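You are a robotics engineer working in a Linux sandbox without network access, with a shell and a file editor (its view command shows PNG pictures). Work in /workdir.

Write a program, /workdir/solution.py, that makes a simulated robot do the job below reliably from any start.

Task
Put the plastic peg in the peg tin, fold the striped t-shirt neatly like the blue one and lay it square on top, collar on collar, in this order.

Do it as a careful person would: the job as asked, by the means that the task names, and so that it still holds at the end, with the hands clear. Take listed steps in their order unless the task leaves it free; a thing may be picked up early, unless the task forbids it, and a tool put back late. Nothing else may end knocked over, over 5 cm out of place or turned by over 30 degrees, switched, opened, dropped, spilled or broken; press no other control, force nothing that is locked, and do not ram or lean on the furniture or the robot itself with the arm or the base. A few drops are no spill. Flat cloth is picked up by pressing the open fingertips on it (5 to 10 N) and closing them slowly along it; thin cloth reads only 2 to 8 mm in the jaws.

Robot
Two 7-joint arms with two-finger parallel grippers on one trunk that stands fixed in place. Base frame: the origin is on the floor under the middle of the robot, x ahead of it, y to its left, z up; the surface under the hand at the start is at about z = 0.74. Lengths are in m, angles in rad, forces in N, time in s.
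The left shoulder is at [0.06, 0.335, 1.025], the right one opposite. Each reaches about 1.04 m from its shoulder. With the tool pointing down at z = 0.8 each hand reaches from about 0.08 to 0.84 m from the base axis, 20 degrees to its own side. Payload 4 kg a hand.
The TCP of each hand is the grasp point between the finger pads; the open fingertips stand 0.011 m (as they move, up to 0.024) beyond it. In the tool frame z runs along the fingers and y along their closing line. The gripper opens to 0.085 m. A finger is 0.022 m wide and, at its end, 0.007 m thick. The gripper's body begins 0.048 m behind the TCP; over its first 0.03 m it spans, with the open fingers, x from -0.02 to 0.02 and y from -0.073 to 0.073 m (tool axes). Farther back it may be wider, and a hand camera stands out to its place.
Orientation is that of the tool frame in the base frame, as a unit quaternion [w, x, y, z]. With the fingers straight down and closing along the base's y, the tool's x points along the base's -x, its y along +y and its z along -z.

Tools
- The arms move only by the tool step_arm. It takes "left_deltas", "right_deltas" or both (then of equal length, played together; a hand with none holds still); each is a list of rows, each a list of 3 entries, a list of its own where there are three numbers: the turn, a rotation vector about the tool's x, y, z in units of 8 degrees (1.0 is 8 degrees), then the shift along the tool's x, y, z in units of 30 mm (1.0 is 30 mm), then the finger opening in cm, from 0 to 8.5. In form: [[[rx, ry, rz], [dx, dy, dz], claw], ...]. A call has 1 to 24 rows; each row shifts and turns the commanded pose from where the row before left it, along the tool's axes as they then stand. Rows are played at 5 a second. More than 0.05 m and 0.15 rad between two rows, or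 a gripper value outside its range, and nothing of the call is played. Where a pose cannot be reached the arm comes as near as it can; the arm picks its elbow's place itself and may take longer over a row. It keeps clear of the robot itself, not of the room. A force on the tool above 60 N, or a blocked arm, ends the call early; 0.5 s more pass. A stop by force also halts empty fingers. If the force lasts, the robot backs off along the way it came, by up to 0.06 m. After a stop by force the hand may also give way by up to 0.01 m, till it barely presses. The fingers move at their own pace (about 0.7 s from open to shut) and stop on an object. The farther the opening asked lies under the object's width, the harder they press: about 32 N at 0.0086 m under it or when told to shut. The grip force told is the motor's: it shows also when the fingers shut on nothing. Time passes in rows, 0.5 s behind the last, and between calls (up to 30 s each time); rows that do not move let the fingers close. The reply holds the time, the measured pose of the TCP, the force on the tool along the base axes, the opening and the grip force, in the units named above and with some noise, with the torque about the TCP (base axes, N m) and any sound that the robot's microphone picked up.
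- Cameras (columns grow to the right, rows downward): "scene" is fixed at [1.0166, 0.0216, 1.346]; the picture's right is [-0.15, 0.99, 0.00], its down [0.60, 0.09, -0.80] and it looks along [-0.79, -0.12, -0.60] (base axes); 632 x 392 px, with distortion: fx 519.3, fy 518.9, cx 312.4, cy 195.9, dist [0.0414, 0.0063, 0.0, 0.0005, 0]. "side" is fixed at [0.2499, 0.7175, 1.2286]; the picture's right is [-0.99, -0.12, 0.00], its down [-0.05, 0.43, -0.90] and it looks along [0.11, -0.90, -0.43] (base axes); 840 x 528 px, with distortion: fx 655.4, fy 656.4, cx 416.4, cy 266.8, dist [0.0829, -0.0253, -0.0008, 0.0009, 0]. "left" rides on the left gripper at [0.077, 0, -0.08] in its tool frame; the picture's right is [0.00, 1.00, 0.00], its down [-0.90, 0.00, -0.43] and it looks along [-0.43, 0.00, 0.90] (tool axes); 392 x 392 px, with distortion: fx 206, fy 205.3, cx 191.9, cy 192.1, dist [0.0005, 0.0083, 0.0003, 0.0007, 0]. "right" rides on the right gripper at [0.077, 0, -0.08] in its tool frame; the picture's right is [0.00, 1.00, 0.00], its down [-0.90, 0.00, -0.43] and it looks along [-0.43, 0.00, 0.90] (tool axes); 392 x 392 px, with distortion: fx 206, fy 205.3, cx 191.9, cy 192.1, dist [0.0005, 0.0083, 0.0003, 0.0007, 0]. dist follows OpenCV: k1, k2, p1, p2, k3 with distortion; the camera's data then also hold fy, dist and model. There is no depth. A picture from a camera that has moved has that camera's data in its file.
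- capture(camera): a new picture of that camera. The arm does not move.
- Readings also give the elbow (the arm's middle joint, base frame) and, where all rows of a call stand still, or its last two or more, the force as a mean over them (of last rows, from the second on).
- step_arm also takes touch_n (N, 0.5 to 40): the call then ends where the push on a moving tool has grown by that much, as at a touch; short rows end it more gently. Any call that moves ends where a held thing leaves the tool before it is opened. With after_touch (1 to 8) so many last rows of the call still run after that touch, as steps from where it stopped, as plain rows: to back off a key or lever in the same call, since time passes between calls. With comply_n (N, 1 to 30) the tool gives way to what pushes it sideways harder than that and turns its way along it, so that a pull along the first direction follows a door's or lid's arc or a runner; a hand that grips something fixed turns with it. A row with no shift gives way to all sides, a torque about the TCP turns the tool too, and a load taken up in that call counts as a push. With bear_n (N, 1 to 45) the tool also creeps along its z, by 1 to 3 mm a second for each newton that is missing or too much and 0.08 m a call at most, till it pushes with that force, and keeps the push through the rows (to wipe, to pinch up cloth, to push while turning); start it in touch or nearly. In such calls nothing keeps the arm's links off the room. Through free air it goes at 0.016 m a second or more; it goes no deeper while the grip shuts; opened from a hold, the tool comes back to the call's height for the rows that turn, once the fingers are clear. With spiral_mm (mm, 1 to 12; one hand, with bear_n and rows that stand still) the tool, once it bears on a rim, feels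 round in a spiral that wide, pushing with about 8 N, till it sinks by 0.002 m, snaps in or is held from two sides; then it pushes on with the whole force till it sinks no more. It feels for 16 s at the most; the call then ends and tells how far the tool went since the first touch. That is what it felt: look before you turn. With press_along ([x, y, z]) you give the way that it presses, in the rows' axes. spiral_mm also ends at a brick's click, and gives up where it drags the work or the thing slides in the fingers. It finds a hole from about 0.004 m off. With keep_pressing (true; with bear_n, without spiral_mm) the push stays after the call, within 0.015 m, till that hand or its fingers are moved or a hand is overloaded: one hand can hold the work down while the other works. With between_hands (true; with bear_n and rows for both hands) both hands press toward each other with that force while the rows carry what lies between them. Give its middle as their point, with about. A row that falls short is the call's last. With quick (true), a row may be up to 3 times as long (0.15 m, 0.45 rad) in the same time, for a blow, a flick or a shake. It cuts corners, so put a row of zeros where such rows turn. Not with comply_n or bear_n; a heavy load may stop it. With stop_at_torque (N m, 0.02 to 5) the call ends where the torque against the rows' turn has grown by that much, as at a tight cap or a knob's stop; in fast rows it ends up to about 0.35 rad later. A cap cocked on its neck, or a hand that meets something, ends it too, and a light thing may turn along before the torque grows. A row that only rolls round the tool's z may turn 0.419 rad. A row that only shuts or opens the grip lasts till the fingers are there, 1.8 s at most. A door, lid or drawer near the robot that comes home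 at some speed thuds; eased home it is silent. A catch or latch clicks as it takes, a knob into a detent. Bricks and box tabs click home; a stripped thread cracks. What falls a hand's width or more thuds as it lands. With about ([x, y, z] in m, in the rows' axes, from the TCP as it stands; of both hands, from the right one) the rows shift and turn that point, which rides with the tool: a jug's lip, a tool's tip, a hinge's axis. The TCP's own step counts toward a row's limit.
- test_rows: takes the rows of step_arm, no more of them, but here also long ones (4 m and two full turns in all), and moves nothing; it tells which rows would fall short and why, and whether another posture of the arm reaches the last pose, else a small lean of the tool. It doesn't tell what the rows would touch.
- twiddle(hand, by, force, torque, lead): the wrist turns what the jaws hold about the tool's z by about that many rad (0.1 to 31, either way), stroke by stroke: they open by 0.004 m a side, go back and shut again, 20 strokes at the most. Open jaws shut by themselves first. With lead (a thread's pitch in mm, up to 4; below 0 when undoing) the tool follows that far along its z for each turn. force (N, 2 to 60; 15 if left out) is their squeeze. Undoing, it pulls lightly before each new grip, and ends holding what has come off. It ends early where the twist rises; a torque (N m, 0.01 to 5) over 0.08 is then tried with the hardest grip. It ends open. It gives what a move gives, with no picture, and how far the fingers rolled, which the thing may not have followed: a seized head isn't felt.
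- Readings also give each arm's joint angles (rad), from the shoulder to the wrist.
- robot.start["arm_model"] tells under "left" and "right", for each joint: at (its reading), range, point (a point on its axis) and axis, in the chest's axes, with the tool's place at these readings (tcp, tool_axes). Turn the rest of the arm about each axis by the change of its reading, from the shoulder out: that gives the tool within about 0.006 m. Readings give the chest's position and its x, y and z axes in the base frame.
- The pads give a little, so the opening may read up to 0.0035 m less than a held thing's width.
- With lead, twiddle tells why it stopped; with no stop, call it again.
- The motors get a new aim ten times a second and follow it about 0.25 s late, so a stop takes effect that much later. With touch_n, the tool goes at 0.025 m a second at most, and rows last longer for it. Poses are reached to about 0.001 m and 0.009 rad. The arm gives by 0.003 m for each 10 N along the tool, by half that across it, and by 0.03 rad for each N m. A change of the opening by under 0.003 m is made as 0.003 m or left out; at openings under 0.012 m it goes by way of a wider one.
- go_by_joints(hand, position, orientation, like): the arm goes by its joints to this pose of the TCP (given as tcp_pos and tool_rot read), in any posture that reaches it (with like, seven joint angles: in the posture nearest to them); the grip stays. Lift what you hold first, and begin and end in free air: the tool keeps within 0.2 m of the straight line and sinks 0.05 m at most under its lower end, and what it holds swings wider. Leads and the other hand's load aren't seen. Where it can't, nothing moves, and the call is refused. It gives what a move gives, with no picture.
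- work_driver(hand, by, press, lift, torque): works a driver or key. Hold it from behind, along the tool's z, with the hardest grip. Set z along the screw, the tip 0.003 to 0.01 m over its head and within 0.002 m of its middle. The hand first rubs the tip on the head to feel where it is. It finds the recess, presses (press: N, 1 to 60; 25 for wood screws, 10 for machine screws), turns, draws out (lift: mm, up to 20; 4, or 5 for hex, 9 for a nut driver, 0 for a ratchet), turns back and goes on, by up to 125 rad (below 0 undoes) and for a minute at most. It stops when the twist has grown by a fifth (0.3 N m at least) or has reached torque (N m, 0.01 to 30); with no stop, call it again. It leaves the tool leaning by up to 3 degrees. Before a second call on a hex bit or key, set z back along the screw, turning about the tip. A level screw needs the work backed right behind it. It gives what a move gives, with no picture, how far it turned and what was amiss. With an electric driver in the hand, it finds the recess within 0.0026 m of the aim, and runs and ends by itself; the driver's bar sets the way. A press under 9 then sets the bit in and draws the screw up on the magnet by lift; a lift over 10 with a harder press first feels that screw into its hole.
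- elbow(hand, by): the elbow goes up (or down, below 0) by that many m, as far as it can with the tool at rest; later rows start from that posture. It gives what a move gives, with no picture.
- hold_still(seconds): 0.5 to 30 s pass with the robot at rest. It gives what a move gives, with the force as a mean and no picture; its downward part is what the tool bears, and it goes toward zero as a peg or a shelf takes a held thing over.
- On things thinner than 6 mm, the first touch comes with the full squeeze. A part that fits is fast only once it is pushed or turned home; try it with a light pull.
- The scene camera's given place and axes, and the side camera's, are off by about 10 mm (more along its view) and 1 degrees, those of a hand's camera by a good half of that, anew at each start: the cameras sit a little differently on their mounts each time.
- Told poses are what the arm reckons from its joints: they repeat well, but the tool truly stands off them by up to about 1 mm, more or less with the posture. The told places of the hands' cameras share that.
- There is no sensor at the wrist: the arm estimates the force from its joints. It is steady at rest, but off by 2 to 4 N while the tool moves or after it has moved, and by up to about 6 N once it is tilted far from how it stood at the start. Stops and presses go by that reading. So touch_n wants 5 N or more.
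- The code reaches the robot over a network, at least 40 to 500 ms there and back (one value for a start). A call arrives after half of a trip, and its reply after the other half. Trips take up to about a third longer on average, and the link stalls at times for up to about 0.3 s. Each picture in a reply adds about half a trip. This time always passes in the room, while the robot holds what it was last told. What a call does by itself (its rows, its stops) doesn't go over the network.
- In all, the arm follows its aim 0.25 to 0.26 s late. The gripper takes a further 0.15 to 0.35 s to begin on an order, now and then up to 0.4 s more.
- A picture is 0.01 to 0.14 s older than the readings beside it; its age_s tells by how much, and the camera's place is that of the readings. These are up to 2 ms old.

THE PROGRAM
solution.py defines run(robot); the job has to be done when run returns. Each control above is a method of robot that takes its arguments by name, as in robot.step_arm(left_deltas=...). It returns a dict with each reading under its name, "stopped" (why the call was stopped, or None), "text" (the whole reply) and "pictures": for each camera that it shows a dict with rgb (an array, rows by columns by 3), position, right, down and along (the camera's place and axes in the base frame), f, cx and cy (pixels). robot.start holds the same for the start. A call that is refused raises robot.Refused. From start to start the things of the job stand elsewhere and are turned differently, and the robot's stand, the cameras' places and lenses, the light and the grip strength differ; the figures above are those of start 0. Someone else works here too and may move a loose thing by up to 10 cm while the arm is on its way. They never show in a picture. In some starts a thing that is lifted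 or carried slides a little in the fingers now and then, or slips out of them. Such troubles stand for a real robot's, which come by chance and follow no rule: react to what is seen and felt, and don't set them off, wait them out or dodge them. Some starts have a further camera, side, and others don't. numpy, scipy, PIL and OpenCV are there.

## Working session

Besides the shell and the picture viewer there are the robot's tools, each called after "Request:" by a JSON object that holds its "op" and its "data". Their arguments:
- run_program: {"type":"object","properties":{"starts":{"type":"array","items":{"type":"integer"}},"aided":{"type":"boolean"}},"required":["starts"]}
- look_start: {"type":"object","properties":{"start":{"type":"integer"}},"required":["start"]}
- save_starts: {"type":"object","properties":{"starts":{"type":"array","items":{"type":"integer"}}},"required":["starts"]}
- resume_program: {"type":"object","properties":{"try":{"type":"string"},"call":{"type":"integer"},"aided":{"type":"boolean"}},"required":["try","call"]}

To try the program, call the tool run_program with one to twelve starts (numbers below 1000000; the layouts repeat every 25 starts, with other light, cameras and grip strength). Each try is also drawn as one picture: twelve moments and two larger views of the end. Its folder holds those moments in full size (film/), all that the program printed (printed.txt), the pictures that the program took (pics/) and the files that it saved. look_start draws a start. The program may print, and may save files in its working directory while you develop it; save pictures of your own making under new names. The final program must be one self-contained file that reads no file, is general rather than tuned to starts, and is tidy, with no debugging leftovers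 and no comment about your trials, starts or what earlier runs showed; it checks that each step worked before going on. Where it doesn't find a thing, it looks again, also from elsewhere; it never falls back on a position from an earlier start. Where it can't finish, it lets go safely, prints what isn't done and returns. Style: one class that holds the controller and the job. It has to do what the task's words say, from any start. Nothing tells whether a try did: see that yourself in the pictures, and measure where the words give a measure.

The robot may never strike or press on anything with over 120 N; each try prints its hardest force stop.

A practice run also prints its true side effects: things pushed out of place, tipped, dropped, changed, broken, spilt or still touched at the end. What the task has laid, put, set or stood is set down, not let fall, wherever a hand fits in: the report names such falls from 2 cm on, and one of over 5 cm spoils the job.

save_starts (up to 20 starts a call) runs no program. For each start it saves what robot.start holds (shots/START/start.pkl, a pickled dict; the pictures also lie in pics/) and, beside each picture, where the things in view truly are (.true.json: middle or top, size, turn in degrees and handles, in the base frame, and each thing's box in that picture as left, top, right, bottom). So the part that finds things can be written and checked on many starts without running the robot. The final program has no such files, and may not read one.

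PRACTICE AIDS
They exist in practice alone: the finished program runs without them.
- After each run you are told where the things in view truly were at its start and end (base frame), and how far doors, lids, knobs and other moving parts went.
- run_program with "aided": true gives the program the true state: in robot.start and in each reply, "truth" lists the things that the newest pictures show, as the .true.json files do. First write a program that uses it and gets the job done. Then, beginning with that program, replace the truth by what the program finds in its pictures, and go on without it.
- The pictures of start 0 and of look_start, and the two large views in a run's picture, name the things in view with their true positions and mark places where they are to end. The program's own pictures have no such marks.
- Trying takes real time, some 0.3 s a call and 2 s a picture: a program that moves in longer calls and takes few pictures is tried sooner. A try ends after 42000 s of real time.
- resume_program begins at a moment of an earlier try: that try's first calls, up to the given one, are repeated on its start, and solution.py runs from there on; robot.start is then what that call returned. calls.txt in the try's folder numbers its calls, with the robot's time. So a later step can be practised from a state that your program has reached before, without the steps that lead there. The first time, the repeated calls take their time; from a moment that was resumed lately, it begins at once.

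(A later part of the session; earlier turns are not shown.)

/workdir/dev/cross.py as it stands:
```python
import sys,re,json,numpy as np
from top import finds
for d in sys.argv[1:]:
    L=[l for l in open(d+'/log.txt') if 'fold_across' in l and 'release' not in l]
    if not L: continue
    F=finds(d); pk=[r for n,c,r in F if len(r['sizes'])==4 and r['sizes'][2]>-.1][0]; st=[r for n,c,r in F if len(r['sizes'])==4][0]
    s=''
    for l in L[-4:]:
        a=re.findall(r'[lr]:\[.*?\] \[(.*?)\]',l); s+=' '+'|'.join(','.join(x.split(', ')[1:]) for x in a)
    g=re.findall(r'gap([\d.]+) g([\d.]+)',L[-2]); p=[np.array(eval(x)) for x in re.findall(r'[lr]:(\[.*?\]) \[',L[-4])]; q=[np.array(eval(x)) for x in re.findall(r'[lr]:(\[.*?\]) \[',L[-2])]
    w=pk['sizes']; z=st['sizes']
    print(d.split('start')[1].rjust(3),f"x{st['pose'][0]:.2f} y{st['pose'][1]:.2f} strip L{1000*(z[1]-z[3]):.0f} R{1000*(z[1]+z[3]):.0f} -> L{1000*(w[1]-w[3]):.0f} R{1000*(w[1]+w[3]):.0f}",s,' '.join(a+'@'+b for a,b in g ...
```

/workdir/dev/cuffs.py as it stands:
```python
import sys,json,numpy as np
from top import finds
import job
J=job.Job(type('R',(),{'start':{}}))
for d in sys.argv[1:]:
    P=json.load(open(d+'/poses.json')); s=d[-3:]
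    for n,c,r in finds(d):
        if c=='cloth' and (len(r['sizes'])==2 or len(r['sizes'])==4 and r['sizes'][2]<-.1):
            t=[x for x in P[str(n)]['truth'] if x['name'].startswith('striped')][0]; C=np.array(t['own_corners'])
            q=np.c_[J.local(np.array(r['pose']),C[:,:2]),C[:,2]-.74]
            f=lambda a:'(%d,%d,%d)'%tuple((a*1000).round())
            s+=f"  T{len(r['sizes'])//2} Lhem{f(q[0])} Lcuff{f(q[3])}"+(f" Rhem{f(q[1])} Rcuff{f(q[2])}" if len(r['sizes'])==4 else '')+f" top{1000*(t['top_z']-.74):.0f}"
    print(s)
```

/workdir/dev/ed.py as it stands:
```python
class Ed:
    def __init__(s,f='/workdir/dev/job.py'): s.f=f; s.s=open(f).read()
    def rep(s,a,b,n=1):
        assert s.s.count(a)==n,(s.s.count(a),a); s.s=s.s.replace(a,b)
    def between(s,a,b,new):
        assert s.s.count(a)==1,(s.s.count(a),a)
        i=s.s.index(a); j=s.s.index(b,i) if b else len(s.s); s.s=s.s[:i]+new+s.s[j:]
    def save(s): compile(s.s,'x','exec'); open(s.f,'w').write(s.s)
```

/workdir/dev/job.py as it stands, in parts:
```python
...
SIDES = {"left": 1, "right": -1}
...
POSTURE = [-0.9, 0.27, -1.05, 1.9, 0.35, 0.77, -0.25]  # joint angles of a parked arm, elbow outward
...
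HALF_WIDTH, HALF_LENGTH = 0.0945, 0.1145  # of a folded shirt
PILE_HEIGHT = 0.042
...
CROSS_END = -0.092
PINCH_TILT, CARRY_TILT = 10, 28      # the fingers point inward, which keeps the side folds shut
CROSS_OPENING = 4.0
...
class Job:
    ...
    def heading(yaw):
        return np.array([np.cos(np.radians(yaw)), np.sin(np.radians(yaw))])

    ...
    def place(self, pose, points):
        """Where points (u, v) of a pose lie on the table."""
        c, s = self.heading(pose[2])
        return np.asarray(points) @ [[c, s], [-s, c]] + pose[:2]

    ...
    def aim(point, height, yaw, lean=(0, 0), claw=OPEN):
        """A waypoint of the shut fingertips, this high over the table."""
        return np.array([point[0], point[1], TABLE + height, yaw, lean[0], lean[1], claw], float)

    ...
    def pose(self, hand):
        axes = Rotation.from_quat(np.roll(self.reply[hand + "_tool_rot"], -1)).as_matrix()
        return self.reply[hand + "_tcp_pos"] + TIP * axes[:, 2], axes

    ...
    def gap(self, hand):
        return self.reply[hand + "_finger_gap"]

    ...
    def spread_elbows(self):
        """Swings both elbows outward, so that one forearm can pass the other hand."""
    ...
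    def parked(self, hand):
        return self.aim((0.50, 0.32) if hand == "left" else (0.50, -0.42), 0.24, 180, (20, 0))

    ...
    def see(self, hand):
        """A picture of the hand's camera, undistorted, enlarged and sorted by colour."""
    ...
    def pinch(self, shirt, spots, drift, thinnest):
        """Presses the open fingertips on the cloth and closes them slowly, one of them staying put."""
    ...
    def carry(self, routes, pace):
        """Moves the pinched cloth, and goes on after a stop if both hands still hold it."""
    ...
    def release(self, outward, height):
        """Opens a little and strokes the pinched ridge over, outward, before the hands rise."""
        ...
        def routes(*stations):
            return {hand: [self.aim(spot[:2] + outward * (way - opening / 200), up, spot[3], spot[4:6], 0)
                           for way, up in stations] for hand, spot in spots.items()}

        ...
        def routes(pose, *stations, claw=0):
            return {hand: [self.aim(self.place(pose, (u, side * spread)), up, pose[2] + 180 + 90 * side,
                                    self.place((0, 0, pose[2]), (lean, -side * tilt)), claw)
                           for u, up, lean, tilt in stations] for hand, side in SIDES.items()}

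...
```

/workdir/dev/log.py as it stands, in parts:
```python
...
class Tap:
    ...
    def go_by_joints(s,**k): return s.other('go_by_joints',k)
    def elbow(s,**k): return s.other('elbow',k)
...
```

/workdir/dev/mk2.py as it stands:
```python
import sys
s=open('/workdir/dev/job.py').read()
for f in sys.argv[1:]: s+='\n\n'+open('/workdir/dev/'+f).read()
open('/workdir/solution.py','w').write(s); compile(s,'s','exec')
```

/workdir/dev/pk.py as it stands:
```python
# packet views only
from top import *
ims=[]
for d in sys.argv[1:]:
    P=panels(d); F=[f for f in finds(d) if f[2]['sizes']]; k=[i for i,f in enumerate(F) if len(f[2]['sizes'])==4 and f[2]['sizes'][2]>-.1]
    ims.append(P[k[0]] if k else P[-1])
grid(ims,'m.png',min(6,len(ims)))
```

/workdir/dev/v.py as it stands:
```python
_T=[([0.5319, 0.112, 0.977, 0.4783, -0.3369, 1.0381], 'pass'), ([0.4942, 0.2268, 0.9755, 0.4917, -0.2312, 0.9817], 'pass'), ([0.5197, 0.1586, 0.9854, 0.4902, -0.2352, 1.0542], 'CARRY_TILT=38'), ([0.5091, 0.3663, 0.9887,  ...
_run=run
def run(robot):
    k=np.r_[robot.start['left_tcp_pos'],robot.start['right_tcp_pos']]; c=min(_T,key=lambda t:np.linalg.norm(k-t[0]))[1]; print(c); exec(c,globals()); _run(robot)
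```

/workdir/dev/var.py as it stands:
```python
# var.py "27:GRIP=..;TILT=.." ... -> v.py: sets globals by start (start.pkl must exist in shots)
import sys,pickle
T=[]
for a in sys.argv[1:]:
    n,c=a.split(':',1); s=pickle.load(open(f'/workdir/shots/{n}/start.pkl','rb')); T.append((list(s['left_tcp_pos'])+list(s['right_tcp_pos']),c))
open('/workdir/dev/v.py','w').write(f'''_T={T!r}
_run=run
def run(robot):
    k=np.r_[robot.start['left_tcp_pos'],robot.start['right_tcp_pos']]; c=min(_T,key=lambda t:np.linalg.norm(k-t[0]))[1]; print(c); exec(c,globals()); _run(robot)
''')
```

```bash
cd /workdir/dev && cat > p24.py <<'E'
from ed import Ed
e=Ed()
e.rep('''CROSS_PINCH = (0.004, 0.044)''','''CROSS_PINCH = (0.004, 0.048)''')
e.rep('''PINCH_TILT, CARRY_TILT = 10, 28      # the fingers point inward, which keeps the side folds shut
''','''CROSS_TILT = 10                      # the fingers point inward, which keeps the hands apart
SECOND_LIFT, BOW = 0.14, 0.25
''')
e.between('''    def spread_elbows(self):''','''    def parked(self''','''    def spread_elbow(self, hand):
        """Swings the elbow outward, so that one forearm can pass the other hand."""
        try:
            self.reply = self.robot.go_by_joints(hand=hand, position=list(self.reply[hand + "_tcp_pos"]),
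                                                 orientation=list(self.reply[hand + "_tool_rot"]), like=POSTURE)
        except self.robot.Refused:
            self.reply = self.robot.elbow(hand=hand, by=0.3)

    def strayed(self, hand):
        """Whether the upper arm has gone over the top, from where it would run into a joint's limit."""
        joints = self.reply[hand + "_joint angles"]
        return joints[1] < 0 or abs(joints[2] - POSTURE[2]) > 0.9

''')
e.rep('''        return self.see(hand)

    def let_go''','''        for arm in filter(self.strayed, SIDES):
            self.spread_elbow(arm)
        return self.see(hand)

    def let_go''')
e.rep('''            self.spread_elbows()
''','''            for hand in SIDES:
                self.spread_elbow(hand)
''')
e.rep('''    def reachable_lean(self''','''    def thickness(self, hand):
        """Of the cloth in the jaws, before it was squeezed."""
        return self.gap(hand) + 5e-5 * self.reply[hand + "_grasp_force"]

    def reachable_lean(self''')
e.rep('''[*np.arange(opening - 0.4, 0.69, -0.4), 0, 0, 0]''','''[*np.arange(opening - 0.4, 1.0, -0.4), 0, 0, 0, 0]''')
e.rep('''if self.gap(hand) < thinnest]''','''if self.thickness(hand) < thinnest]''')
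e.rep('''-outward, 0.0024)''','''-outward, 0.0034)''')
e.rep(''', 0.0038)''',''', 0.0058)''')
e.rep('''        opening, height, pose = 3.5, 0.165, shirt["pose"]
''','''        opening, pose = 3.5, shirt["pose"]
        second = shirt["reach"][-side] < HALF_WIDTH + 0.03
        height, bow = (SECOND_LIFT, BOW) if second else (0.165, 0.25)
''')
e.rep('''((drag - run) / 4, height / 4)''','''((drag - run) / 4, height * bow)''')
e.between('''        def routes(pose, *stations, claw=0):''','''        self.release(-self.heading(self.pile[2])''','''        def routes(pose, *stations, claw=0):
            return {hand: [self.aim(self.place(pose, (u, side * spread)), up, pose[2] + 180 + 90 * side,
                                    self.place((0, 0, pose[2]), (lean, -side * CROSS_TILT)), claw)
                           for u, up, lean in stations] for hand, side in SIDES.items()}

        spots = routes(shirt["pose"], (fold, 0.01, 0), claw=CROSS_OPENING)
        self.pinch(shirt, {hand: route[0] for hand, route in spots.items()}, self.heading(shirt["pose"][2]), 0.0058)
        self.carry(routes(shirt["pose"], (fold + 0.06, 0.05, 0), (fold + 0.2, hang, 25), (fold + 0.2, clear, 30)),
                   pace=0.04)
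        self.carry(routes(self.pile, *[(CROSS_END + run, clear, 35)] * 4), pace=0.028)
        self.carry(routes(self.pile, (CROSS_END + run - 0.008, PILE_HEIGHT + hang, 35),
                          (CROSS_END + run / 2, PILE_HEIGHT + hang / 2, 30),
                          (CROSS_END + 0.024, PILE_HEIGHT + 0.032, 25), (CROSS_END, PILE_HEIGHT + 0.02, 25)), pace=0.03)
''')
e.save()
E
python3 p24.py && grep -n "TILT" job.py; grep -n "spread_elbows" *.py | grep -v "job_0\|p2"; for d in /workdir/runs/0*_start*; do echo ${d##*start}; done | sort -n | uniq | tr '\n' ' '
```

```text
47:CROSS_TILT = 10                      # the fingers point inward, which keeps the hands apart
706:                                    self.place((0, 0, pose[2]), (lean, -side * CROSS_TILT)), claw)
dry.py:34:        s.unwind_wrists(); s.spread_elbows(); s.calibrate(); tin=s.stow_peg(); print('peg',round(s.reply['clock']),end=' ')
dry2.py:6:        s.stage='go'; s.unwind_wrists(); s.spread_elbows(); s.air=True; TABLE+=.06
stage_peg.py:5:        s.unwind_wrists(); s.spread_elbows(); s.calibrate()
0 1 2 3 6 7 9 10 11 14 16 19 20 22 24 25 26 27 28 29 30 32 33 34 36 38 39 50 51 54 55 57 58 59 60 61 62 63 65 66 67 68 69 70 71 72 73 74 100 102 103 105 106 107 108 109 110 111 112 113 114 115 116 117 118 119 120 121 122 123 124 
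```

```bash
cd /workdir/dev && python3 var.py "5:SECOND_LIFT,BOW=.14,.25" "23:SECOND_LIFT,BOW=.14,.25" "9:SECOND_LIFT,BOW=.14,.55" "35:SECOND_LIFT,BOW=.14,.55" "37:SECOND_LIFT,BOW=.12,.25" "31:SECOND_LIFT,BOW=.12,.25" "13:SECOND_LIFT,BOW=.12,.55" "15:SECOND_LIFT,BOW=.12,.55" "17:SECOND_LIFT,BOW=.155,.55" "18:SECOND_LIFT,BOW=.155,.55" "21:SECOND_LIFT,BOW=.10,.55" "4:SECOND_LIFT,BOW=.10,.25" && python3 mk2.py log.py v.py && cp job.py job_024.py
```

```text
(no output)
```

Request:
{"op": "run_program", "data": {"starts": [5,23,9,35,37,31,13,15,17,18,21,4], "aided": true}}

```text
start 5: the program ran to its end; ended at 194 s after 110 calls; force stops 0; side effects: none; picture: runs/024_start5/film.png
truly, at the start (base frame, m): plastic peg middle [0.316, 0.157, 0.748], turned 45.0 degrees; peg tin top [0.476, 0.141, 0.744], turned -76.0 degrees; striped t-shirt middle [0.468, -0.21, 0.742], its own corners (two of the hem, then the upper outer ends) [[0.228, -0.056, 0.742], [0.246, -0.389, 0.742], [0.596, -0.456, 0.743], [0.569, 0.048, 0.743]], the middle of its top edge [0.671, -0.199, 0.742], 100% lying open; peg tin middle [0.476, 0.141, 0.76], turned -76.0 degrees; washing basket middle [0.82, 0.21, 0.81], turned -90.0 degrees
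truly, at the end (base frame, m): plastic peg middle [0.478, 0.142, 0.752], turned 14.0 degrees; peg tin top [0.476, 0.141, 0.744], turned -76.0 degrees; striped t-shirt middle [0.496, -0.65, 0.795], its own corners (two of the hem, then the upper outer ends) [[0.585, -0.562, 0.79], [0.609, -0.693, 0.789], [0.521, -0.632, 0.787], [0.535, -0.638, 0.813]], the middle of its top edge [0.61, -0.645, 0.783], 29% lying open; peg tin middle [0.476, 0.141, 0.76], turned -76.0 degrees; folded blue t-shirt middle [0.506, -0.653, 0.771], turned -83.0 degrees; folded red t-shirt middle [0.506, -0.646, 0.75], turned -83.0 degrees
SECOND_LIFT,BOW=.14,.25
The shirt is within 2.7 cm of the pile's size, 1.8 cm of its edges and 2 degrees of square; 0.4 cm stick out.
Trouble: the shirt does not lie neatly.
Not done: folding the shirt and laying it neatly on the pile.

start 23: the program ran to its end; ended at 197 s after 106 calls; force stops 0; side effects: none; picture: runs/024_start23/film.png
truly, at the start (base frame, m): plastic peg middle [0.448, 0.115, 0.748], turned 126.0 degrees; peg tin top [0.654, 0.218, 0.744], turned -83.0 degrees; striped t-shirt middle [0.643, -0.115, 0.742], its own corners (two of the hem, then the upper outer ends) [[0.403, 0.039, 0.742], [0.42, -0.293, 0.742], [0.771, -0.361, 0.743], [0.745, 0.143, 0.743]], the middle of its top edge [0.846, -0.104, 0.742], 100% lying open; peg tin middle [0.654, 0.218, 0.76], turned -83.0 degrees; folded blue t-shirt middle [0.545, -0.517, 0.771], turned -85.0 degrees; folded red t-shirt middle [0.545, -0.511, 0.75], turned -87.0 degrees
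truly, at the end (base frame, m): plastic peg middle [0.645, 0.213, 0.752], turned -174.0 degrees; peg tin top [0.654, 0.218, 0.744], turned -83.0 degrees; striped t-shirt middle [0.533, -0.515, 0.796], its own corners (two of the hem, then the upper outer ends) [[0.628, -0.436, 0.788], [0.637, -0.591, 0.785], [0.581, -0.492, 0.786], [0.573, -0.526, 0.804]], the middle of its top edge [0.643, -0.519, 0.783], 29% lying open; folded blue t-shirt middle [0.541, -0.518, 0.771], turned -87.0 degrees; folded red t-shirt middle [0.542, -0.515, 0.75], turned -88.0 degrees; peg tin middle [0.654, 0.218, 0.76], turned -83.0 degrees
SECOND_LIFT,BOW=.14,.25
The shirt is within 4.3 cm of the pile's size, 2.2 cm of its edges and 1 degrees of square; 0.3 cm stick out.
Trouble: the shirt does not lie neatly.
Not done: folding the shirt and laying it neatly on the pile.

start 9: the program ran to its end; ended at 193 s after 109 calls; force stops 0; side effects: none; picture: runs/024_start9/film.png
truly, at the start (base frame, m): plastic peg middle [0.357, 0.154, 0.748], turned 25.0 degrees; peg tin top [0.535, 0.153, 0.744], turned -79.0 degrees; striped t-shirt middle [0.543, -0.215, 0.742], its own corners (two of the hem, then the upper outer ends) [[0.303, -0.061, 0.742], [0.32, -0.393, 0.742], [0.671, -0.461, 0.743], [0.645, 0.043, 0.743]], the middle of its top edge [0.746, -0.204, 0.742], 100% lying open; peg tin middle [0.535, 0.153, 0.76], turned -79.0 degrees; washing basket middle [0.87, 0.21, 0.81], turned -90.0 degrees
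truly, at the end (base frame, m): plastic peg middle [0.539, 0.154, 0.752], turned 11.0 degrees; peg tin top [0.535, 0.153, 0.744], turned -79.0 degrees; striped t-shirt middle [0.514, -0.625, 0.796], its own corners (two of the hem, then the upper outer ends) [[0.594, -0.537, 0.784], [0.624, -0.668, 0.793], [0.584, -0.641, 0.796], [0.548, -0.611, 0.807]], the middle of its top edge [0.62, -0.605, 0.783], 28% lying open; peg tin middle [0.535, 0.153, 0.76], turned -79.0 degrees; folded blue t-shirt middle [0.519, -0.626, 0.771], turned -77.0 degrees; folded red t-shirt middle [0.519, -0.621, 0.75], turned -78.0 degrees
SECOND_LIFT,BOW=.14,.55
The shirt is within 1.7 cm of the pile's size, 1.1 cm of its edges and 1 degrees of square; 0.4 cm stick out.
The job is done.

start 35: the program ran to its end; ended at 242 s after 105 calls; force stops 0; side effects: none; picture: runs/024_start35/film.png
truly, at the start (base frame, m): plastic peg middle [0.373, 0.129, 0.748], turned 32.0 degrees; peg tin top [0.584, 0.172, 0.744], turned -112.0 degrees; striped t-shirt middle [0.576, -0.229, 0.742], its own corners (two of the hem, then the upper outer ends) [[0.335, -0.076, 0.742], [0.355, -0.409, 0.742], [0.706, -0.474, 0.743], [0.676, 0.03, 0.743]], the middle of its top edge [0.779, -0.217, 0.742], 100% lying open; peg tin middle [0.584, 0.172, 0.76], turned -112.0 degrees
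truly, at the end (base frame, m): plastic peg middle [0.582, 0.171, 0.752], turned -22.0 degrees; peg tin top [0.584, 0.172, 0.744], turned -112.0 degrees; striped t-shirt middle [0.496, -0.646, 0.795], its own corners (two of the hem, then the upper outer ends) [[0.622, -0.621, 0.791], [0.561, -0.757, 0.789], [0.542, -0.665, 0.792], [0.537, -0.655, 0.813]], the middle of its top edge [0.59, -0.695, 0.783], 28% lying open; peg tin middle [0.584, 0.172, 0.76], turned -112.0 degrees; folded blue t-shirt middle [0.499, -0.653, 0.771], turned -117.0 degrees; folded red t-shirt middle [0.497, -0.647, 0.75], turned -117.0 degrees
SECOND_LIFT,BOW=.14,.55
The shirt is within 2.4 cm of the pile's size, 1.6 cm of its edges and 1 degrees of square; 0.6 cm stick out.
The job is done.

start 37: the program ran to its end; ended at 191 s after 110 calls; force stops 0; side effects: none; picture: runs/024_start37/film.png
truly, at the start (base frame, m): plastic peg middle [0.434, 0.123, 0.748], turned 91.0 degrees; peg tin top [0.554, 0.166, 0.744], turned -87.0 degrees; striped t-shirt middle [0.528, -0.185, 0.742], its own corners (two of the hem, then the upper outer ends) [[0.287, -0.032, 0.742], [0.307, -0.365, 0.742], [0.657, -0.43, 0.743], [0.628, 0.074, 0.743]], the middle of its top edge [0.731, -0.173, 0.742], 100% lying open; peg tin middle [0.554, 0.166, 0.76], turned -87.0 degrees; washing basket middle [0.87, 0.26, 0.81], turned -90.0 degrees
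truly, at the end (base frame, m): plastic peg middle [0.557, 0.166, 0.752], turned -177.0 degrees; peg tin top [0.554, 0.166, 0.744], turned -87.0 degrees; striped t-shirt middle [0.547, -0.58, 0.797], its own corners (two of the hem, then the upper outer ends) [[0.661, -0.528, 0.789], [0.632, -0.66, 0.79], [0.607, -0.62, 0.795], [0.605, -0.602, 0.81]], the middle of its top edge [0.649, -0.604, 0.783], 28% lying open; folded blue t-shirt middle [0.548, -0.589, 0.771], turned -106.0 degrees; peg tin middle [0.554, 0.166, 0.76], turned -87.0 degrees; folded red t-shirt middle [0.546, -0.591, 0.75], turned -106.0 degrees
SECOND_LIFT,BOW=.12,.25
The shirt is within 2.6 cm of the pile's size, 3.0 cm of its edges and 5 degrees of square; 0.5 cm stick out.
Trouble: the shirt does not lie neatly.
Not done: folding the shirt and laying it neatly on the pile.

start 31: the program ran to its end; ended at 205 s after 112 calls; force stops 0; side effects: none; picture: runs/024_start31/film.png
truly, at the start (base frame, m): plastic peg middle [0.452, 0.055, 0.748], turned 14.0 degrees; peg tin top [0.596, 0.07, 0.744], turned -91.0 degrees; striped t-shirt middle [0.62, -0.213, 0.742], its own corners (two of the hem, then the upper outer ends) [[0.381, -0.058, 0.742], [0.397, -0.39, 0.742], [0.747, -0.459, 0.743], [0.722, 0.044, 0.742]], the middle of its top edge [0.823, -0.203, 0.742], 100% lying open; peg tin middle [0.596, 0.07, 0.76], turned -91.0 degrees; folded blue t-shirt middle [0.655, -0.625, 0.771], turned -104.0 degrees; folded red t-shirt middle [0.653, -0.624, 0.75], turned -106.0 degrees
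truly, at the end (base frame, m): plastic peg middle [0.597, 0.073, 0.752], turned -1.0 degrees; peg tin top [0.596, 0.07, 0.744], turned -91.0 degrees; striped t-shirt middle [0.653, -0.619, 0.797], its own corners (two of the hem, then the upper outer ends) [[0.765, -0.559, 0.789], [0.742, -0.706, 0.791], [0.699, -0.653, 0.797], [0.706, -0.618, 0.795]], the middle of its top edge [0.76, -0.642, 0.783], 29% lying open; peg tin middle [0.596, 0.07, 0.76], turned -91.0 degrees; folded blue t-shirt middle [0.657, -0.622, 0.771], turned -99.0 degrees; folded red t-shirt middle [0.659, -0.626, 0.75], turned -104.0 degrees
SECOND_LIFT,BOW=.12,.25
The shirt is within 3.1 cm of the pile's size, 2.2 cm of its edges and 1 degrees of square; 0.4 cm stick out.
Trouble: the shirt does not lie neatly.
Not done: folding the shirt and laying it neatly on the pile.

start 13: the program ran to its end; ended at 189 s after 105 calls; force stops 0; side effects: none; picture: runs/024_start13/film.png
truly, at the start (base frame, m): plastic peg middle [0.466, 0.13, 0.748], turned -103.0 degrees; peg tin top [0.579, 0.231, 0.744], turned -94.0 degrees; striped t-shirt middle [0.643, -0.115, 0.742], its own corners (two of the hem, then the upper outer ends) [[0.403, 0.039, 0.742], [0.42, -0.293, 0.742], [0.771, -0.361, 0.743], [0.745, 0.143, 0.743]], the middle of its top edge [0.846, -0.104, 0.742], 100% lying open; peg tin middle [0.579, 0.231, 0.76], turned -94.0 degrees
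truly, at the end (base frame, m): plastic peg middle [0.582, 0.23, 0.752], turned -4.0 degrees; peg tin top [0.579, 0.231, 0.744], turned -94.0 degrees; striped t-shirt middle [0.607, -0.538, 0.795], its own corners (two of the hem, then the upper outer ends) [[0.712, -0.455, 0.779], [0.701, -0.617, 0.791], [0.652, -0.592, 0.791], [0.659, -0.545, 0.786]], the middle of its top edge [0.713, -0.563, 0.783], 29% lying open; folded blue t-shirt middle [0.612, -0.544, 0.771], turned -99.0 degrees; peg tin middle [0.579, 0.231, 0.76], turned -94.0 degrees; folded red t-shirt middle [0.612, -0.548, 0.75], turned -104.0 degrees
SECOND_LIFT,BOW=.12,.55
The shirt is within 2.5 cm of the pile's size, 2.0 cm of its edges and 2 degrees of square; 0.3 cm stick out.
The job is done.

start 15: the program ran to its end; ended at 220 s after 107 calls; force stops 0; side effects: none; picture: runs/024_start15/film.png
truly, at the start (base frame, m): plastic peg middle [0.404, 0.031, 0.748], turned 3.0 degrees; peg tin top [0.574, 0.173, 0.744], turned -91.0 degrees; striped t-shirt middle [0.593, -0.215, 0.742], its own corners (two of the hem, then the upper outer ends) [[0.353, -0.061, 0.742], [0.37, -0.393, 0.742], [0.721, -0.461, 0.743], [0.695, 0.043, 0.743]], the middle of its top edge [0.796, -0.204, 0.742], 100% lying open; peg tin middle [0.574, 0.173, 0.76], turned -91.0 degrees; folded blue t-shirt middle [0.615, -0.65, 0.771], turned -90.0 degrees; folded red t-shirt middle [0.613, -0.647, 0.75], turned -92.0 degrees
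truly, at the end (base frame, m): plastic peg middle [0.573, 0.174, 0.752], turned -1.0 degrees; peg tin top [0.574, 0.173, 0.744], turned -91.0 degrees; striped t-shirt middle [0.597, -0.644, 0.796], its own corners (two of the hem, then the upper outer ends) [[0.698, -0.575, 0.788], [0.698, -0.706, 0.786], [0.655, -0.666, 0.793], [0.65, -0.642, 0.809]], the middle of its top edge [0.703, -0.648, 0.783], 29% lying open; peg tin middle [0.574, 0.173, 0.76], turned -91.0 degrees; folded blue t-shirt middle [0.605, -0.646, 0.771], turned -91.0 degrees; folded red t-shirt middle [0.604, -0.648, 0.75], turned -92.0 degrees
SECOND_LIFT,BOW=.12,.55
The shirt is within 2.4 cm of the pile's size, 1.5 cm of its edges and 1 degrees of square; 0.4 cm stick out.
The job is done.

start 17: the program ran to its end; ended at 212 s after 105 calls; force stops 0; side effects: none; picture: runs/024_start17/film.png
truly, at the start (base frame, m): plastic peg middle [0.555, 0.066, 0.748], turned 8.0 degrees; peg tin top [0.636, 0.207, 0.744], turned -91.0 degrees; striped t-shirt middle [0.643, -0.165, 0.742], its own corners (two of the hem, then the upper outer ends) [[0.403, -0.011, 0.742], [0.42, -0.343, 0.742], [0.771, -0.411, 0.743], [0.745, 0.093, 0.743]], the middle of its top edge [0.846, -0.154, 0.742], 100% lying open; peg tin middle [0.636, 0.207, 0.76], turned -91.0 degrees
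truly, at the end (base frame, m): plastic peg middle [0.629, 0.206, 0.752], turned 0.0 degrees; peg tin top [0.636, 0.207, 0.744], turned -91.0 degrees; striped t-shirt middle [0.569, -0.596, 0.795], its own corners (two of the hem, then the upper outer ends) [[0.691, -0.581, 0.788], [0.631, -0.701, 0.793], [0.637, -0.583, 0.802], [0.604, -0.66, 0.793]], the middle of its top edge [0.669, -0.635, 0.783], 28% lying open; peg tin middle [0.636, 0.207, 0.76], turned -91.0 degrees; folded blue t-shirt middle [0.576, -0.598, 0.771], turned -113.0 degrees; folded red t-shirt middle [0.577, -0.596, 0.75], turned -119.0 degrees
SECOND_LIFT,BOW=.155,.55
The shirt is within 2.4 cm of the pile's size, 1.3 cm of its edges and 0 degrees of square; 0.5 cm stick out.
The job is done.

start 18: the program ran to its end; ended at 179 s after 106 calls; force stops 0; side effects: none; picture: runs/024_start18/film.png
truly, at the start (base frame, m): plastic peg middle [0.453, 0.0, 0.748], turned 22.0 degrees; peg tin top [0.535, 0.165, 0.744], turned -119.0 degrees; striped t-shirt middle [0.543, -0.215, 0.742], its own corners (two of the hem, then the upper outer ends) [[0.303, -0.061, 0.742], [0.321, -0.393, 0.742], [0.671, -0.461, 0.743], [0.645, 0.043, 0.743]], the middle of its top edge [0.746, -0.204, 0.742], 100% lying open; peg tin middle [0.535, 0.165, 0.76], turned -119.0 degrees; washing basket middle [0.87, 0.21, 0.81], turned -90.0 degrees
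truly, at the end (base frame, m): plastic peg middle [0.537, 0.162, 0.752], turned -28.0 degrees; peg tin top [0.535, 0.165, 0.744], turned -119.0 degrees; striped t-shirt middle [0.536, -0.637, 0.795], its own corners (two of the hem, then the upper outer ends) [[0.615, -0.538, 0.785], [0.655, -0.694, 0.79], [0.591, -0.602, 0.807], [0.573, -0.647, 0.805]], the middle of its top edge [0.644, -0.618, 0.783], 29% lying open; peg tin middle [0.535, 0.165, 0.76], turned -119.0 degrees; folded blue t-shirt middle [0.544, -0.637, 0.771], turned -80.0 degrees; folded red t-shirt middle [0.544, -0.632, 0.75], turned -80.0 degrees
SECOND_LIFT,BOW=.155,.55
The shirt is within 2.7 cm of the pile's size, 1.4 cm of its edges and 1 degrees of square; 0.3 cm stick out.
Trouble: the shirt does not lie neatly.
Not done: folding the shirt and laying it neatly on the pile.

start 21: the program ran to its end; ended at 185 s after 106 calls; force stops 0; side effects: none; picture: runs/024_start21/film.png
truly, at the start (base frame, m): plastic peg middle [0.366, 0.093, 0.748], turned -20.0 degrees; peg tin top [0.522, 0.202, 0.744], turned -109.0 degrees; striped t-shirt middle [0.593, -0.165, 0.742], its own corners (two of the hem, then the upper outer ends) [[0.353, -0.011, 0.742], [0.37, -0.343, 0.742], [0.721, -0.411, 0.743], [0.695, 0.093, 0.743]], the middle of its top edge [0.796, -0.154, 0.742], 100% lying open; peg tin middle [0.522, 0.202, 0.76], turned -109.0 degrees
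truly, at the end (base frame, m): plastic peg middle [0.527, 0.199, 0.752], turned -18.0 degrees; peg tin top [0.522, 0.202, 0.744], turned -109.0 degrees; striped t-shirt middle [0.533, -0.533, 0.795], its own corners (two of the hem, then the upper outer ends) [[0.621, -0.432, 0.795], [0.639, -0.582, 0.79], [0.593, -0.514, 0.799], [0.585, -0.519, 0.805]], the middle of its top edge [0.641, -0.519, 0.783], 29% lying open; folded blue t-shirt middle [0.541, -0.537, 0.771], turned -82.0 degrees; folded red t-shirt middle [0.541, -0.53, 0.75], turned -83.0 degrees; peg tin middle [0.522, 0.202, 0.76], turned -109.0 degrees
SECOND_LIFT,BOW=.10,.55
The shirt is within 3.0 cm of the pile's size, 2.2 cm of its edges and 2 degrees of square; 0.3 cm stick out.
Trouble: the shirt does not lie neatly.
Not done: folding the shirt and laying it neatly on the pile.

start 4: the program ran to its end; ended at 273 s after 143 calls; force stops 0; side effects: none; picture: runs/024_start4/film.png
truly, at the start (base frame, m): plastic peg middle [0.387, 0.102, 0.748], turned 35.0 degrees; peg tin top [0.569, 0.235, 0.744], turned -106.0 degrees; striped t-shirt middle [0.593, -0.115, 0.742], its own corners (two of the hem, then the upper outer ends) [[0.353, 0.039, 0.742], [0.371, -0.293, 0.742], [0.721, -0.361, 0.743], [0.695, 0.143, 0.743]], the middle of its top edge [0.796, -0.104, 0.742], 100% lying open; peg tin middle [0.569, 0.235, 0.76], turned -106.0 degrees; folded blue t-shirt middle [0.586, -0.499, 0.771], turned -84.0 degrees; folded red t-shirt middle [0.586, -0.492, 0.75], turned -86.0 degrees
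truly, at the end (base frame, m): plastic peg middle [0.57, 0.232, 0.752], turned -16.0 degrees; peg tin top [0.569, 0.235, 0.744], turned -106.0 degrees; striped t-shirt middle [0.573, -0.499, 0.795], its own corners (two of the hem, then the upper outer ends) [[0.675, -0.412, 0.792], [0.675, -0.54, 0.787], [0.633, -0.55, 0.801], [0.632, -0.507, 0.804]], the middle of its top edge [0.684, -0.495, 0.783], 28% lying open; folded blue t-shirt middle [0.582, -0.499, 0.771], turned -86.0 degrees; folded red t-shirt middle [0.584, -0.496, 0.75], turned -87.0 degrees; peg tin middle [0.569, 0.235, 0.76], turned -106.0 degrees
SECOND_LIFT,BOW=.10,.25
Trouble: a hand holds no cloth.
Trouble: a hand holds no cloth.
The shirt is within 1.7 cm of the pile's size, 1.7 cm of its edges and 2 degrees of square; 0.4 cm stick out.
The job is done.
```

```bash
cd /workdir/dev; R=$(for s in 5 23 9 35 37 31 13 15 17 18 21 4; do echo /workdir/runs/024_start$s; done); python3 cross.py $R | cut -c1-200; python3 cuffs.py $R; python3 summ.py $R | grep -E "TRUE|seen" | cut -c1-200; python3 pk.py $R
```

```text
  5 x0.44 y-0.05 strip L82 R78 -> L120 R96  1,-10|-1,10 30,-7|29,13 38,-11|35,11 25,-9|19,11 5.8@23.9 6.1@20.6 d91/96
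 23 x0.62 y-0.02 strip L73 R81 -> L124 R108  1,-10|-1,10 31,-5|28,14 36,-9|34,12 26,-8|21,12 6.3@11.9 5.9@14.2 d91/95
  9 x0.52 y-0.04 strip L84 R74 -> L110 R96  1,-10|0,10 31,-8|29,12 37,-9|34,12 26,-8|18,12 6.5@9.3 6.5@10.2 d91/94
 35 x0.55 y-0.04 strip L75 R71 -> L111 R101  1,-10|-1,10 31,-7|29,12 39,-15|35,9 25,-10|22,9 6.8@9.5 6.4@9.9 d90/97
 37 x0.50 y-0.03 strip L83 R81 -> L115 R101  2,-10|-2,10 31,-6|29,14 38,-12|35,10 25,-10|23,10 6.5@11.2 5.4@39.0 d90/97
 31 x0.60 y-0.11 strip L96 R80 -> L119 R101  1,-10|-1,10 31,-6|28,13 51,-16|33,16 26,-5|23,14 5.3@25.7 6.3@16.1 d90/96
 13 x0.62 y-0.03 strip L90 R76 -> L120 R94  1,-10|-1,10 31,-6|28,13 41,-13|34,12 26,-8|25,12 4.8@42.8 6.4@19.9 d92/95
 15 x0.56 y-0.04 strip L80 R76 -> L113 R101  1,-10|-1,10 31,-7|29,13 40,-11|34,12 25,-8|24,12 6.5@6.5 6.8@9.0 d92/94
 17 x0.61 y-0.03 strip L68 R80 -> L103 R109  1,-10|-1,10 31,-6|28,13 42,-16|35,10 25,-10|25,10 5.5@22.9 5.9@18.6 d88/95
 18 x0.52 y-0.04 strip L73 R73 -> L109 R107  1,-10|-1,10 31,-6|28,13 38,-10|34,12 25,-8|21,11 6.5@16.5 6.1@20.0 d92/96
 21 x0.57 y-0.03 strip L89 R75 -> L114 R104  1,-10|-1,10 31,-6|29,13 37,-8|33,13 26,-7|21,12 6.4@11.7 6.0@14.6 d91/95
  4 x0.58 y-0.03 strip L87 R79 -> L116 R90  1,-10|-1,10 31,-6|28,13 38,-9|34,13 26,-7|24,13 6.5@13.2 4.7@37.1 d89/96
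rt5  T1 Lhem(-224,37,2) Lcuff(105,-81,1) top18  T2 Lhem(-212,34,2) Lcuff(114,13,27) Rhem(-208,-50,2) Rcuff(124,-13,2) top33
t23  T1 Lhem(-226,33,2) Lcuff(110,-81,2) top23  T2 Lhem(-213,30,2) Lcuff(112,5,25) Rhem(-208,-39,2) Rcuff(127,-13,1) top32
rt9  T1 Lhem(-224,35,2) Lcuff(108,-79,1) top18  T2 Lhem(-213,33,2) Lcuff(122,3,12) Rhem(-206,-53,2) Rcuff(131,-71,1) top27
t35  T1 Lhem(-221,33,2) Lcuff(107,-82,1) top18  T2 Lhem(-211,30,2) Lcuff(123,30,8) Rhem(-211,-51,2) Rcuff(124,-4,12) top29
t37  T1 Lhem(-224,36,2) Lcuff(101,-81,3) top21  T2 Lhem(-215,45,2) Lcuff(113,-21,19) Rhem(-207,-47,2) Rcuff(132,-84,1) top28
t31  T1 Lhem(-222,37,5) Lcuff(110,-77,3) top19  T2 Lhem(-212,47,2) Lcuff(113,-8,1) Rhem(-210,-57,2) Rcuff(128,-107,1) top31
t13  T1 Lhem(-225,28,2) Lcuff(105,-83,1) top20  T2 Lhem(-211,44,2) Lcuff(120,-8,18) Rhem(-211,-47,2) Rcuff(126,-106,1) top27
t15  T1 Lhem(-224,31,2) Lcuff(104,-83,3) top18  T2 Lhem(-213,40,2) Lcuff(113,9,22) Rhem(-213,-45,2) Rcuff(130,-65,1) top29
t17  T1 Lhem(-221,34,2) Lcuff(111,-81,2) top19  T2 Lhem(-215,29,2) Lcuff(117,-83,9) Rhem(-210,-68,2) Rcuff(116,29,5) top25
t18  T1 Lhem(-226,35,2) Lcuff(98,-77,1) top21  T2 Lhem(-215,38,2) Lcuff(113,-1,11) Rhem(-208,-47,1) Rcuff(125,49,5) top26
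t21  T1 Lhem(-223,35,2) Lcuff(103,-77,1) top18  T2 Lhem(-214,49,2) Lcuff(114,-46,24) Rhem(-204,-59,2) Rcuff(93,-123,1) top30
rt4  T1 Lhem(-224,33,2) Lcuff(110,-87,1) top19  T2 Lhem(-215,47,2) Lcuff(112,-41,12) Rhem(-203,-79,2) Rcuff(116,-129,1) top25  T2 Lhem(-214,48,2) Lcuff(111,-40,13) Rhem(-202,-65,2) Rcuff(126,-121,1) top28  T2 Lhem(-214,45,2) Lcuff(112,-41,16) Rhem(-200,-54,2) Rcuff(130,-115,1) top31
   50 [96, 72] seen 0.968 rag 0.002;   65 [95, 80, -208, -2] seen 1.0 rag 0.01;   93 [80, 108, -1, -12] seen 1.0 rag 0.004;   96 [81, 108, -1, -12] seen 1.0 rag 0.004;   104 [81, 106, 0, -10] seen 1.0
  TRUE corners [[-106, -80], [-115, 73], [98, -93], [93, 92]] neck [104, -5] mid [-10, 4] hem [[90, 81], [97, -52]] top 38
   48 [93, 66] seen 0.98 rag 0.008;   63 [94, 77, -210, 4] seen 1.0 rag 0.005;   91 [79, 116, 3, -8] seen 0.978 rag 0.003;   94 [79, 116, 2, -7] seen 0.978 rag 0.002;   102 [80, 116, 2, -7] seen 0.978
  TRUE corners [[-101, -81], [-110, 79], [86, -111], [88, 101]] neck [102, -6] mid [-8, 3] hem [[91, 77], [92, -78]] top 36
   50 [93, 71] seen 0.958 rag 0.004;   65 [93, 79, -210, -5] seen 1.0 rag 0.006;   93 [82, 103, 3, -7] seen 1.0 rag 0.004;   95 [81, 103, 3, -7] seen 1.0 rag 0.005;   103 [81, 103, 4, -7] seen 1.0 rag
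  TRUE corners [[-102, -83], [-106, 81], [103, -91], [94, 96]] neck [103, -2] mid [-5, 2] hem [[93, 70], [93, -65]] top 38
   48 [94, 71] seen 0.958 rag 0.004;   63 [96, 73, -209, -2] seen 1.0 rag 0.008;   91 [79, 106, 5, -5] seen 1.0 rag 0.006;   93 [78, 106, 5, -5] seen 1.0 rag 0.006;   101 [78, 106, 4, -3] seen 1.0 rag
  TRUE corners [[-97, -81], [-104, 83], [98, -93], [78, 113]] neck [100, 4] mid [-6, 5] hem [[95, 84], [102, -65]] top 39
   50 [94, 70] seen 0.964 rag 0.005;   65 [95, 82, -211, -1] seen 1.0 rag 0.006;   93 [82, 108, 5, -7] seen 1.0 rag 0.005;   96 [82, 108, 6, -6] seen 1.0 rag 0.004;   104 [82, 107, 6, -6] seen 1.0 rag
  TRUE corners [[-96, -78], [-106, 86], [104, -85], [82, 118]] neck [101, 13] mid [-3, 8] hem [[92, 90], [100, -45]] top 39
   50 [95, 73] seen 0.976 rag 0.005;   65 [98, 88, -210, -8] seen 0.986 rag 0.018;   95 [88, 110, 3, -9] seen 1.0 rag 0.004;   98 [88, 110, 3, -10] seen 1.0 rag 0.004;   106 [90, 108, 3, -11] seen 1.0
  TRUE corners [[-101, -85], [-104, 85], [105, -90], [85, 112]] neck [105, -4] mid [-4, 2] hem [[97, 79], [97, -70]] top 40
   48 [89, 71] seen 0.974 rag 0.005;   63 [95, 83, -209, -7] seen 0.978 rag 0.022;   91 [86, 107, 4, -13] seen 1.0 rag 0.003;   93 [86, 107, 4, -13] seen 1.0 rag 0.003;   101 [87, 106, 3, -13] seen 1.
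  TRUE corners [[-100, -86], [-108, 86], [91, -100], [83, 113]] neck [103, -3] mid [-6, 5] hem [[85, 104], [99, -58]] top 39
   50 [93, 69] seen 0.964 rag 0.003;   65 [94, 78, -211, -2] seen 1.0 rag 0.008;   93 [81, 107, 4, -6] seen 1.0 rag 0.004;   95 [81, 107, 4, -6] seen 1.0 rag 0.003;   103 [81, 107, 4, -5] seen 1.0 rag
  TRUE corners [[-107, -85], [-109, 85], [91, -97], [83, 107]] neck [98, 0] mid [-8, 2] hem [[92, 73], [94, -58]] top 36
   48 [95, 71] seen 0.97 rag 0.003;   63 [91, 74, -208, 6] seen 0.946 rag 0.02;   91 [78, 106, 1, 3] seen 1.0 rag 0.005;   93 [78, 106, 1, 3] seen 1.0 rag 0.005;   101 [78, 106, 1, 4] seen 1.0 rag 0.0
  TRUE corners [[-99, -84], [-107, 80], [94, -94], [91, 97]] neck [100, 2] mid [-7, -1] hem [[99, 61], [91, -73]] top 36
   48 [96, 67] seen 0.97 rag 0.003;   63 [100, 73, -208, 0] seen 0.966 rag 0.016;   91 [81, 108, 4, -1] seen 1.0 rag 0.003;   94 [81, 107, 4, -1] seen 1.0 rag 0.004;   102 [81, 108, 4, -1] seen 0.978 
  TRUE corners [[-104, -86], [-110, 79], [90, -107], [90, 101]] neck [102, 1] mid [-8, 1] hem [[87, 85], [99, -75]] top 41
   48 [99, 73] seen 0.966 rag 0.002;   63 [102, 82, -212, -7] seen 0.955 rag 0.033;   91 [87, 109, 4, -5] seen 1.0 rag 0.003;   94 [87, 110, 4, -5] seen 1.0 rag 0.003;   102 [88, 108, 4, -5] seen 1.0 
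  TRUE corners [[-104, -81], [-108, 87], [99, -85], [89, 106]] neck [102, 4] mid [-7, 5] hem [[94, 93], [91, -58]] top 40
   50 [93, 70] seen 0.962 rag 0.004;   65 [102, 83, -214, -4] seen 0.938 rag 0.045;   83 [102, 78, -213, -12] seen 0.914 rag 0.041;   101 [100, 78, -212, -11] seen 0.877 rag 0.037;   129 [85, 103, 2, 
  TRUE corners [[-101, -86], [-108, 82], [103, -80], [86, 109]] neck [102, -3] mid [-9, 1] hem [[99, 80], [90, -47]] top 38
```

View /workdir/dev/m.png

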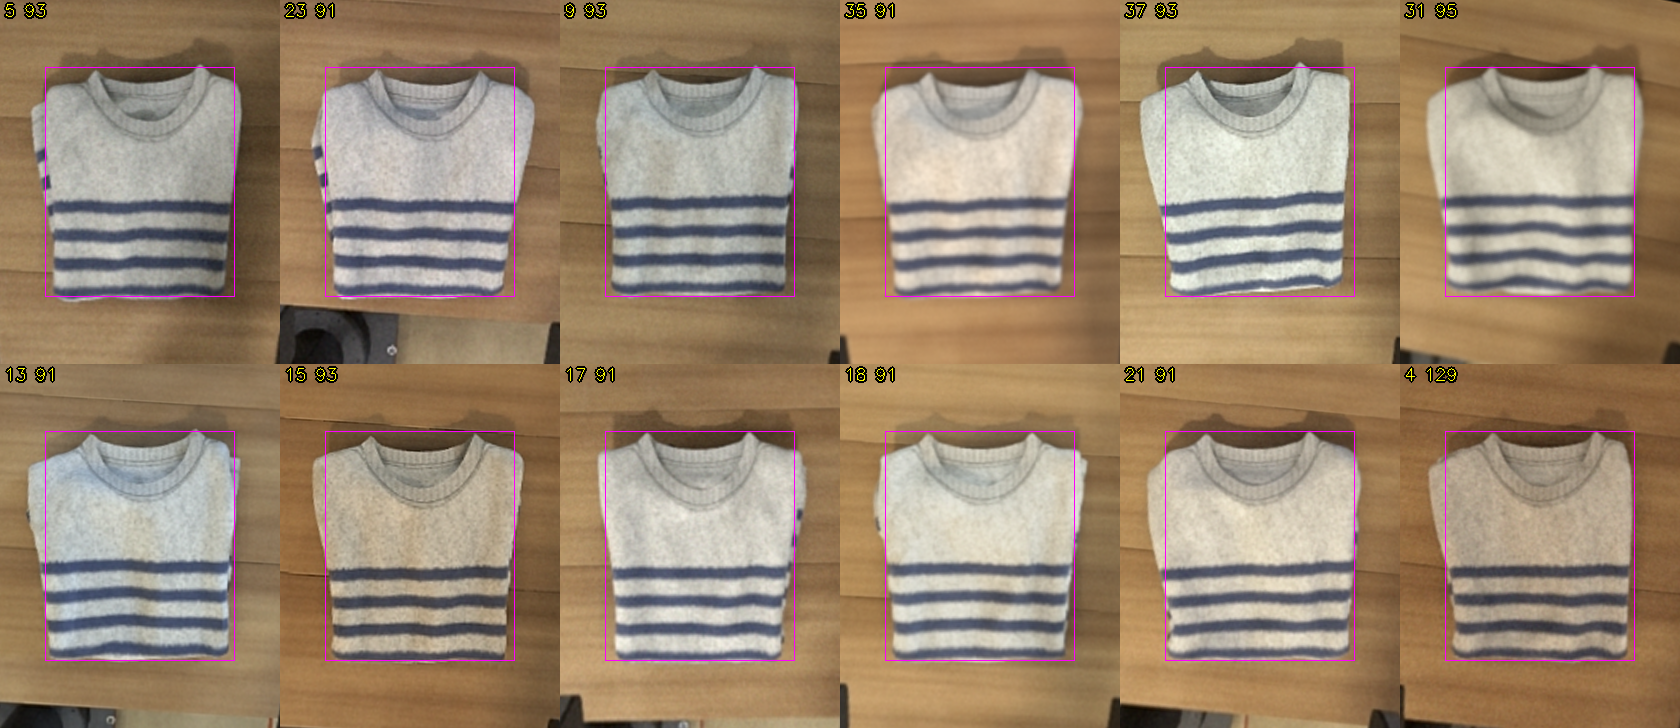

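```bash
cd /workdir/dev; for r in 019 021 022 023; do echo $r; python3 cross.py /workdir/runs/${r}_* 2>&1 | cut -c1-200; done; head -qn1 /workdir/runs/02[12]_*/printed.txt | cut -c1-150; cat hang.py
```

```text
019
021
022
 26 x0.47 y-0.05 strip L78 R74 -> L100 R92  1,-10|-1,10 33,-25|27,31 32,-31|38,24 24,-12|19,7 7.3@5.5 5.3@42.7 d86/94
 29 x0.57 y-0.03 strip L88 R80 -> L108 R94  1,-10|-1,10 32,-25|27,31 38,-24|32,31 26,-7|23,13 5.6@27.8 6.5@15.0 d87/94
 30 x0.44 y-0.05 strip L84 R74 -> L108 R92  1,-10|-1,10 33,-35|26,40 36,-36|34,39 26,-9|18,11 3.9@23.0 6.0@18.4 d88/95
 33 x0.57 y-0.03 strip L90 R80 -> L115 R105  0,-5|0,5 33,-31|27,37 36,-33|34,35 25,-4|24,6 7.1@23.2 5.4@30.7 d112/116
023
107 x0.53 y-0.02 strip L84 R74 -> L104 R92  1,-10|-1,10 32,-26|28,30 38,-24|32,31 26,-7|19,12 5.2@31.5 5.7@33.6 d83/88
108 x0.57 y-0.03 strip L86 R80 -> L101 R85  1,-10|0,10 32,-25|27,29 36,-28|35,29 26,-9|25,10 5.7@29.6 5.1@39.3 d81/88
109 x0.52 y-0.04 strip L79 R71 -> L84 R84  1,-10|-1,10 32,-25|27,31 37,-25|33,30 26,-8|18,11 5.5@23.0 5.5@33.5 d82/88
110 x0.55 y-0.04 strip L85 R75 -> L104 R92  2,-10|-1,10 34,-23|25,32 35,-28|35,28 25,-10|22,9 5.7@25.6 5.7@24.1 d83/88
112 x0.50 y-0.03 strip L87 R77 -> L112 R90  2,-10|-2,10 34,-22|24,33 35,-27|34,28 25,-10|23,10 5.4@30.2 4.4@37.8 d83/88
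115 x0.57 y-0.03 strip L74 R88 -> L99 R111  2,-10|-1,10 32,-25|27,31 37,-25|33,31 26,-8|24,12 6.0@15.7 6.0@16.7 d81/88
117 x0.62 y-0.03 strip L85 R77 -> L116 R92  2,-10|-1,10 33,-24|26,32 34,-29|35,28 25,-10|25,10 5.0@30.9 5.0@30.9 d83/90
118 x0.52 y-0.04 strip L75 R67 -> L110 R86  1,-10|-1,10 33,-24|26,32 36,-26|33,30 26,-8|20,11 6.0@17.2 6.5@15.8 d84/89
121 x0.57 y-0.02 strip L81 R77 -> L107 R91  1,-10|-1,10 33,-24|26,31 37,-25|32,31 26,-8|20,12 6.1@17.9 6.5@17.9 d82/89
123 x0.62 y-0.02 strip L87 R77 -> L130 R90  1,-10|0,10 31,-26|27,30 37,-26|33,31 26,-8|21,11 4.1@16.1 6.0@19.3 d81/87
124 x0.57 y-0.03 strip L86 R78 -> L111 R93  1,-10|-1,10 33,-24|27,31 37,-26|33,30 26,-8|23,12 6.0@14.4 6.0@15.9 d82/87
GRIP,TILT,ROLL=.066,0,25
GRIP,TILT,ROLL=.045,10,28
GRIP,TILT,ROLL=.022,22,22
GRIP,TILT,ROLL=.045,10,10
GRIP,TILT,ROLL=.03,18,18
GRIP,TILT,ROLL=.038,13,13
pass
pass
CARRY_TILT=38
CARRY_TILT=38
SIDE_PINCHES={'left':(.173,.083),'right':(-.193,.095)};CROSS_PINCH=(.004,.058);PINCH_TILT,CARRY_TILT=5,34
SIDE_PINCHES={'left':(.173,.076),'right':(-.193,.098)};PINCH_TILT,CARRY_TILT=20,34
import sys
from top import *
from vis import project
ims=[]; cam=sys.argv[1]
for d in sys.argv[2:]:
    L=[l for l in open(d+'/log.txt') if 'fold_across ' in l]
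    for l in L[-2:-1]:
        n=int(l.split()[0])+(1 if cam=='scene' else 2); P=np.mean([eval(x) for x in re.findall(r'[lr]:(\[.*?\]) \[',l)],0)-(0,0,.10)
        f=fileof(d,n)
        if cam not in f: continue
        c=load(f); p=np.array(project(c,P[None])).ravel(); w=c['f']*.17/np.linalg.norm(np.array(c['position'])-P)
        M=np.array([[135/w,0,135-p[0]*135/w],[0,135/w,135-p[1]*135/w]])
        ims.append(lab(cv2.warpAffine(c['rgb'][:,:,::-1].copy(),M,(270,270),flags=cv2.INTER_CUBIC),d[-3:]))
grid(ims,'m.png',6)
```

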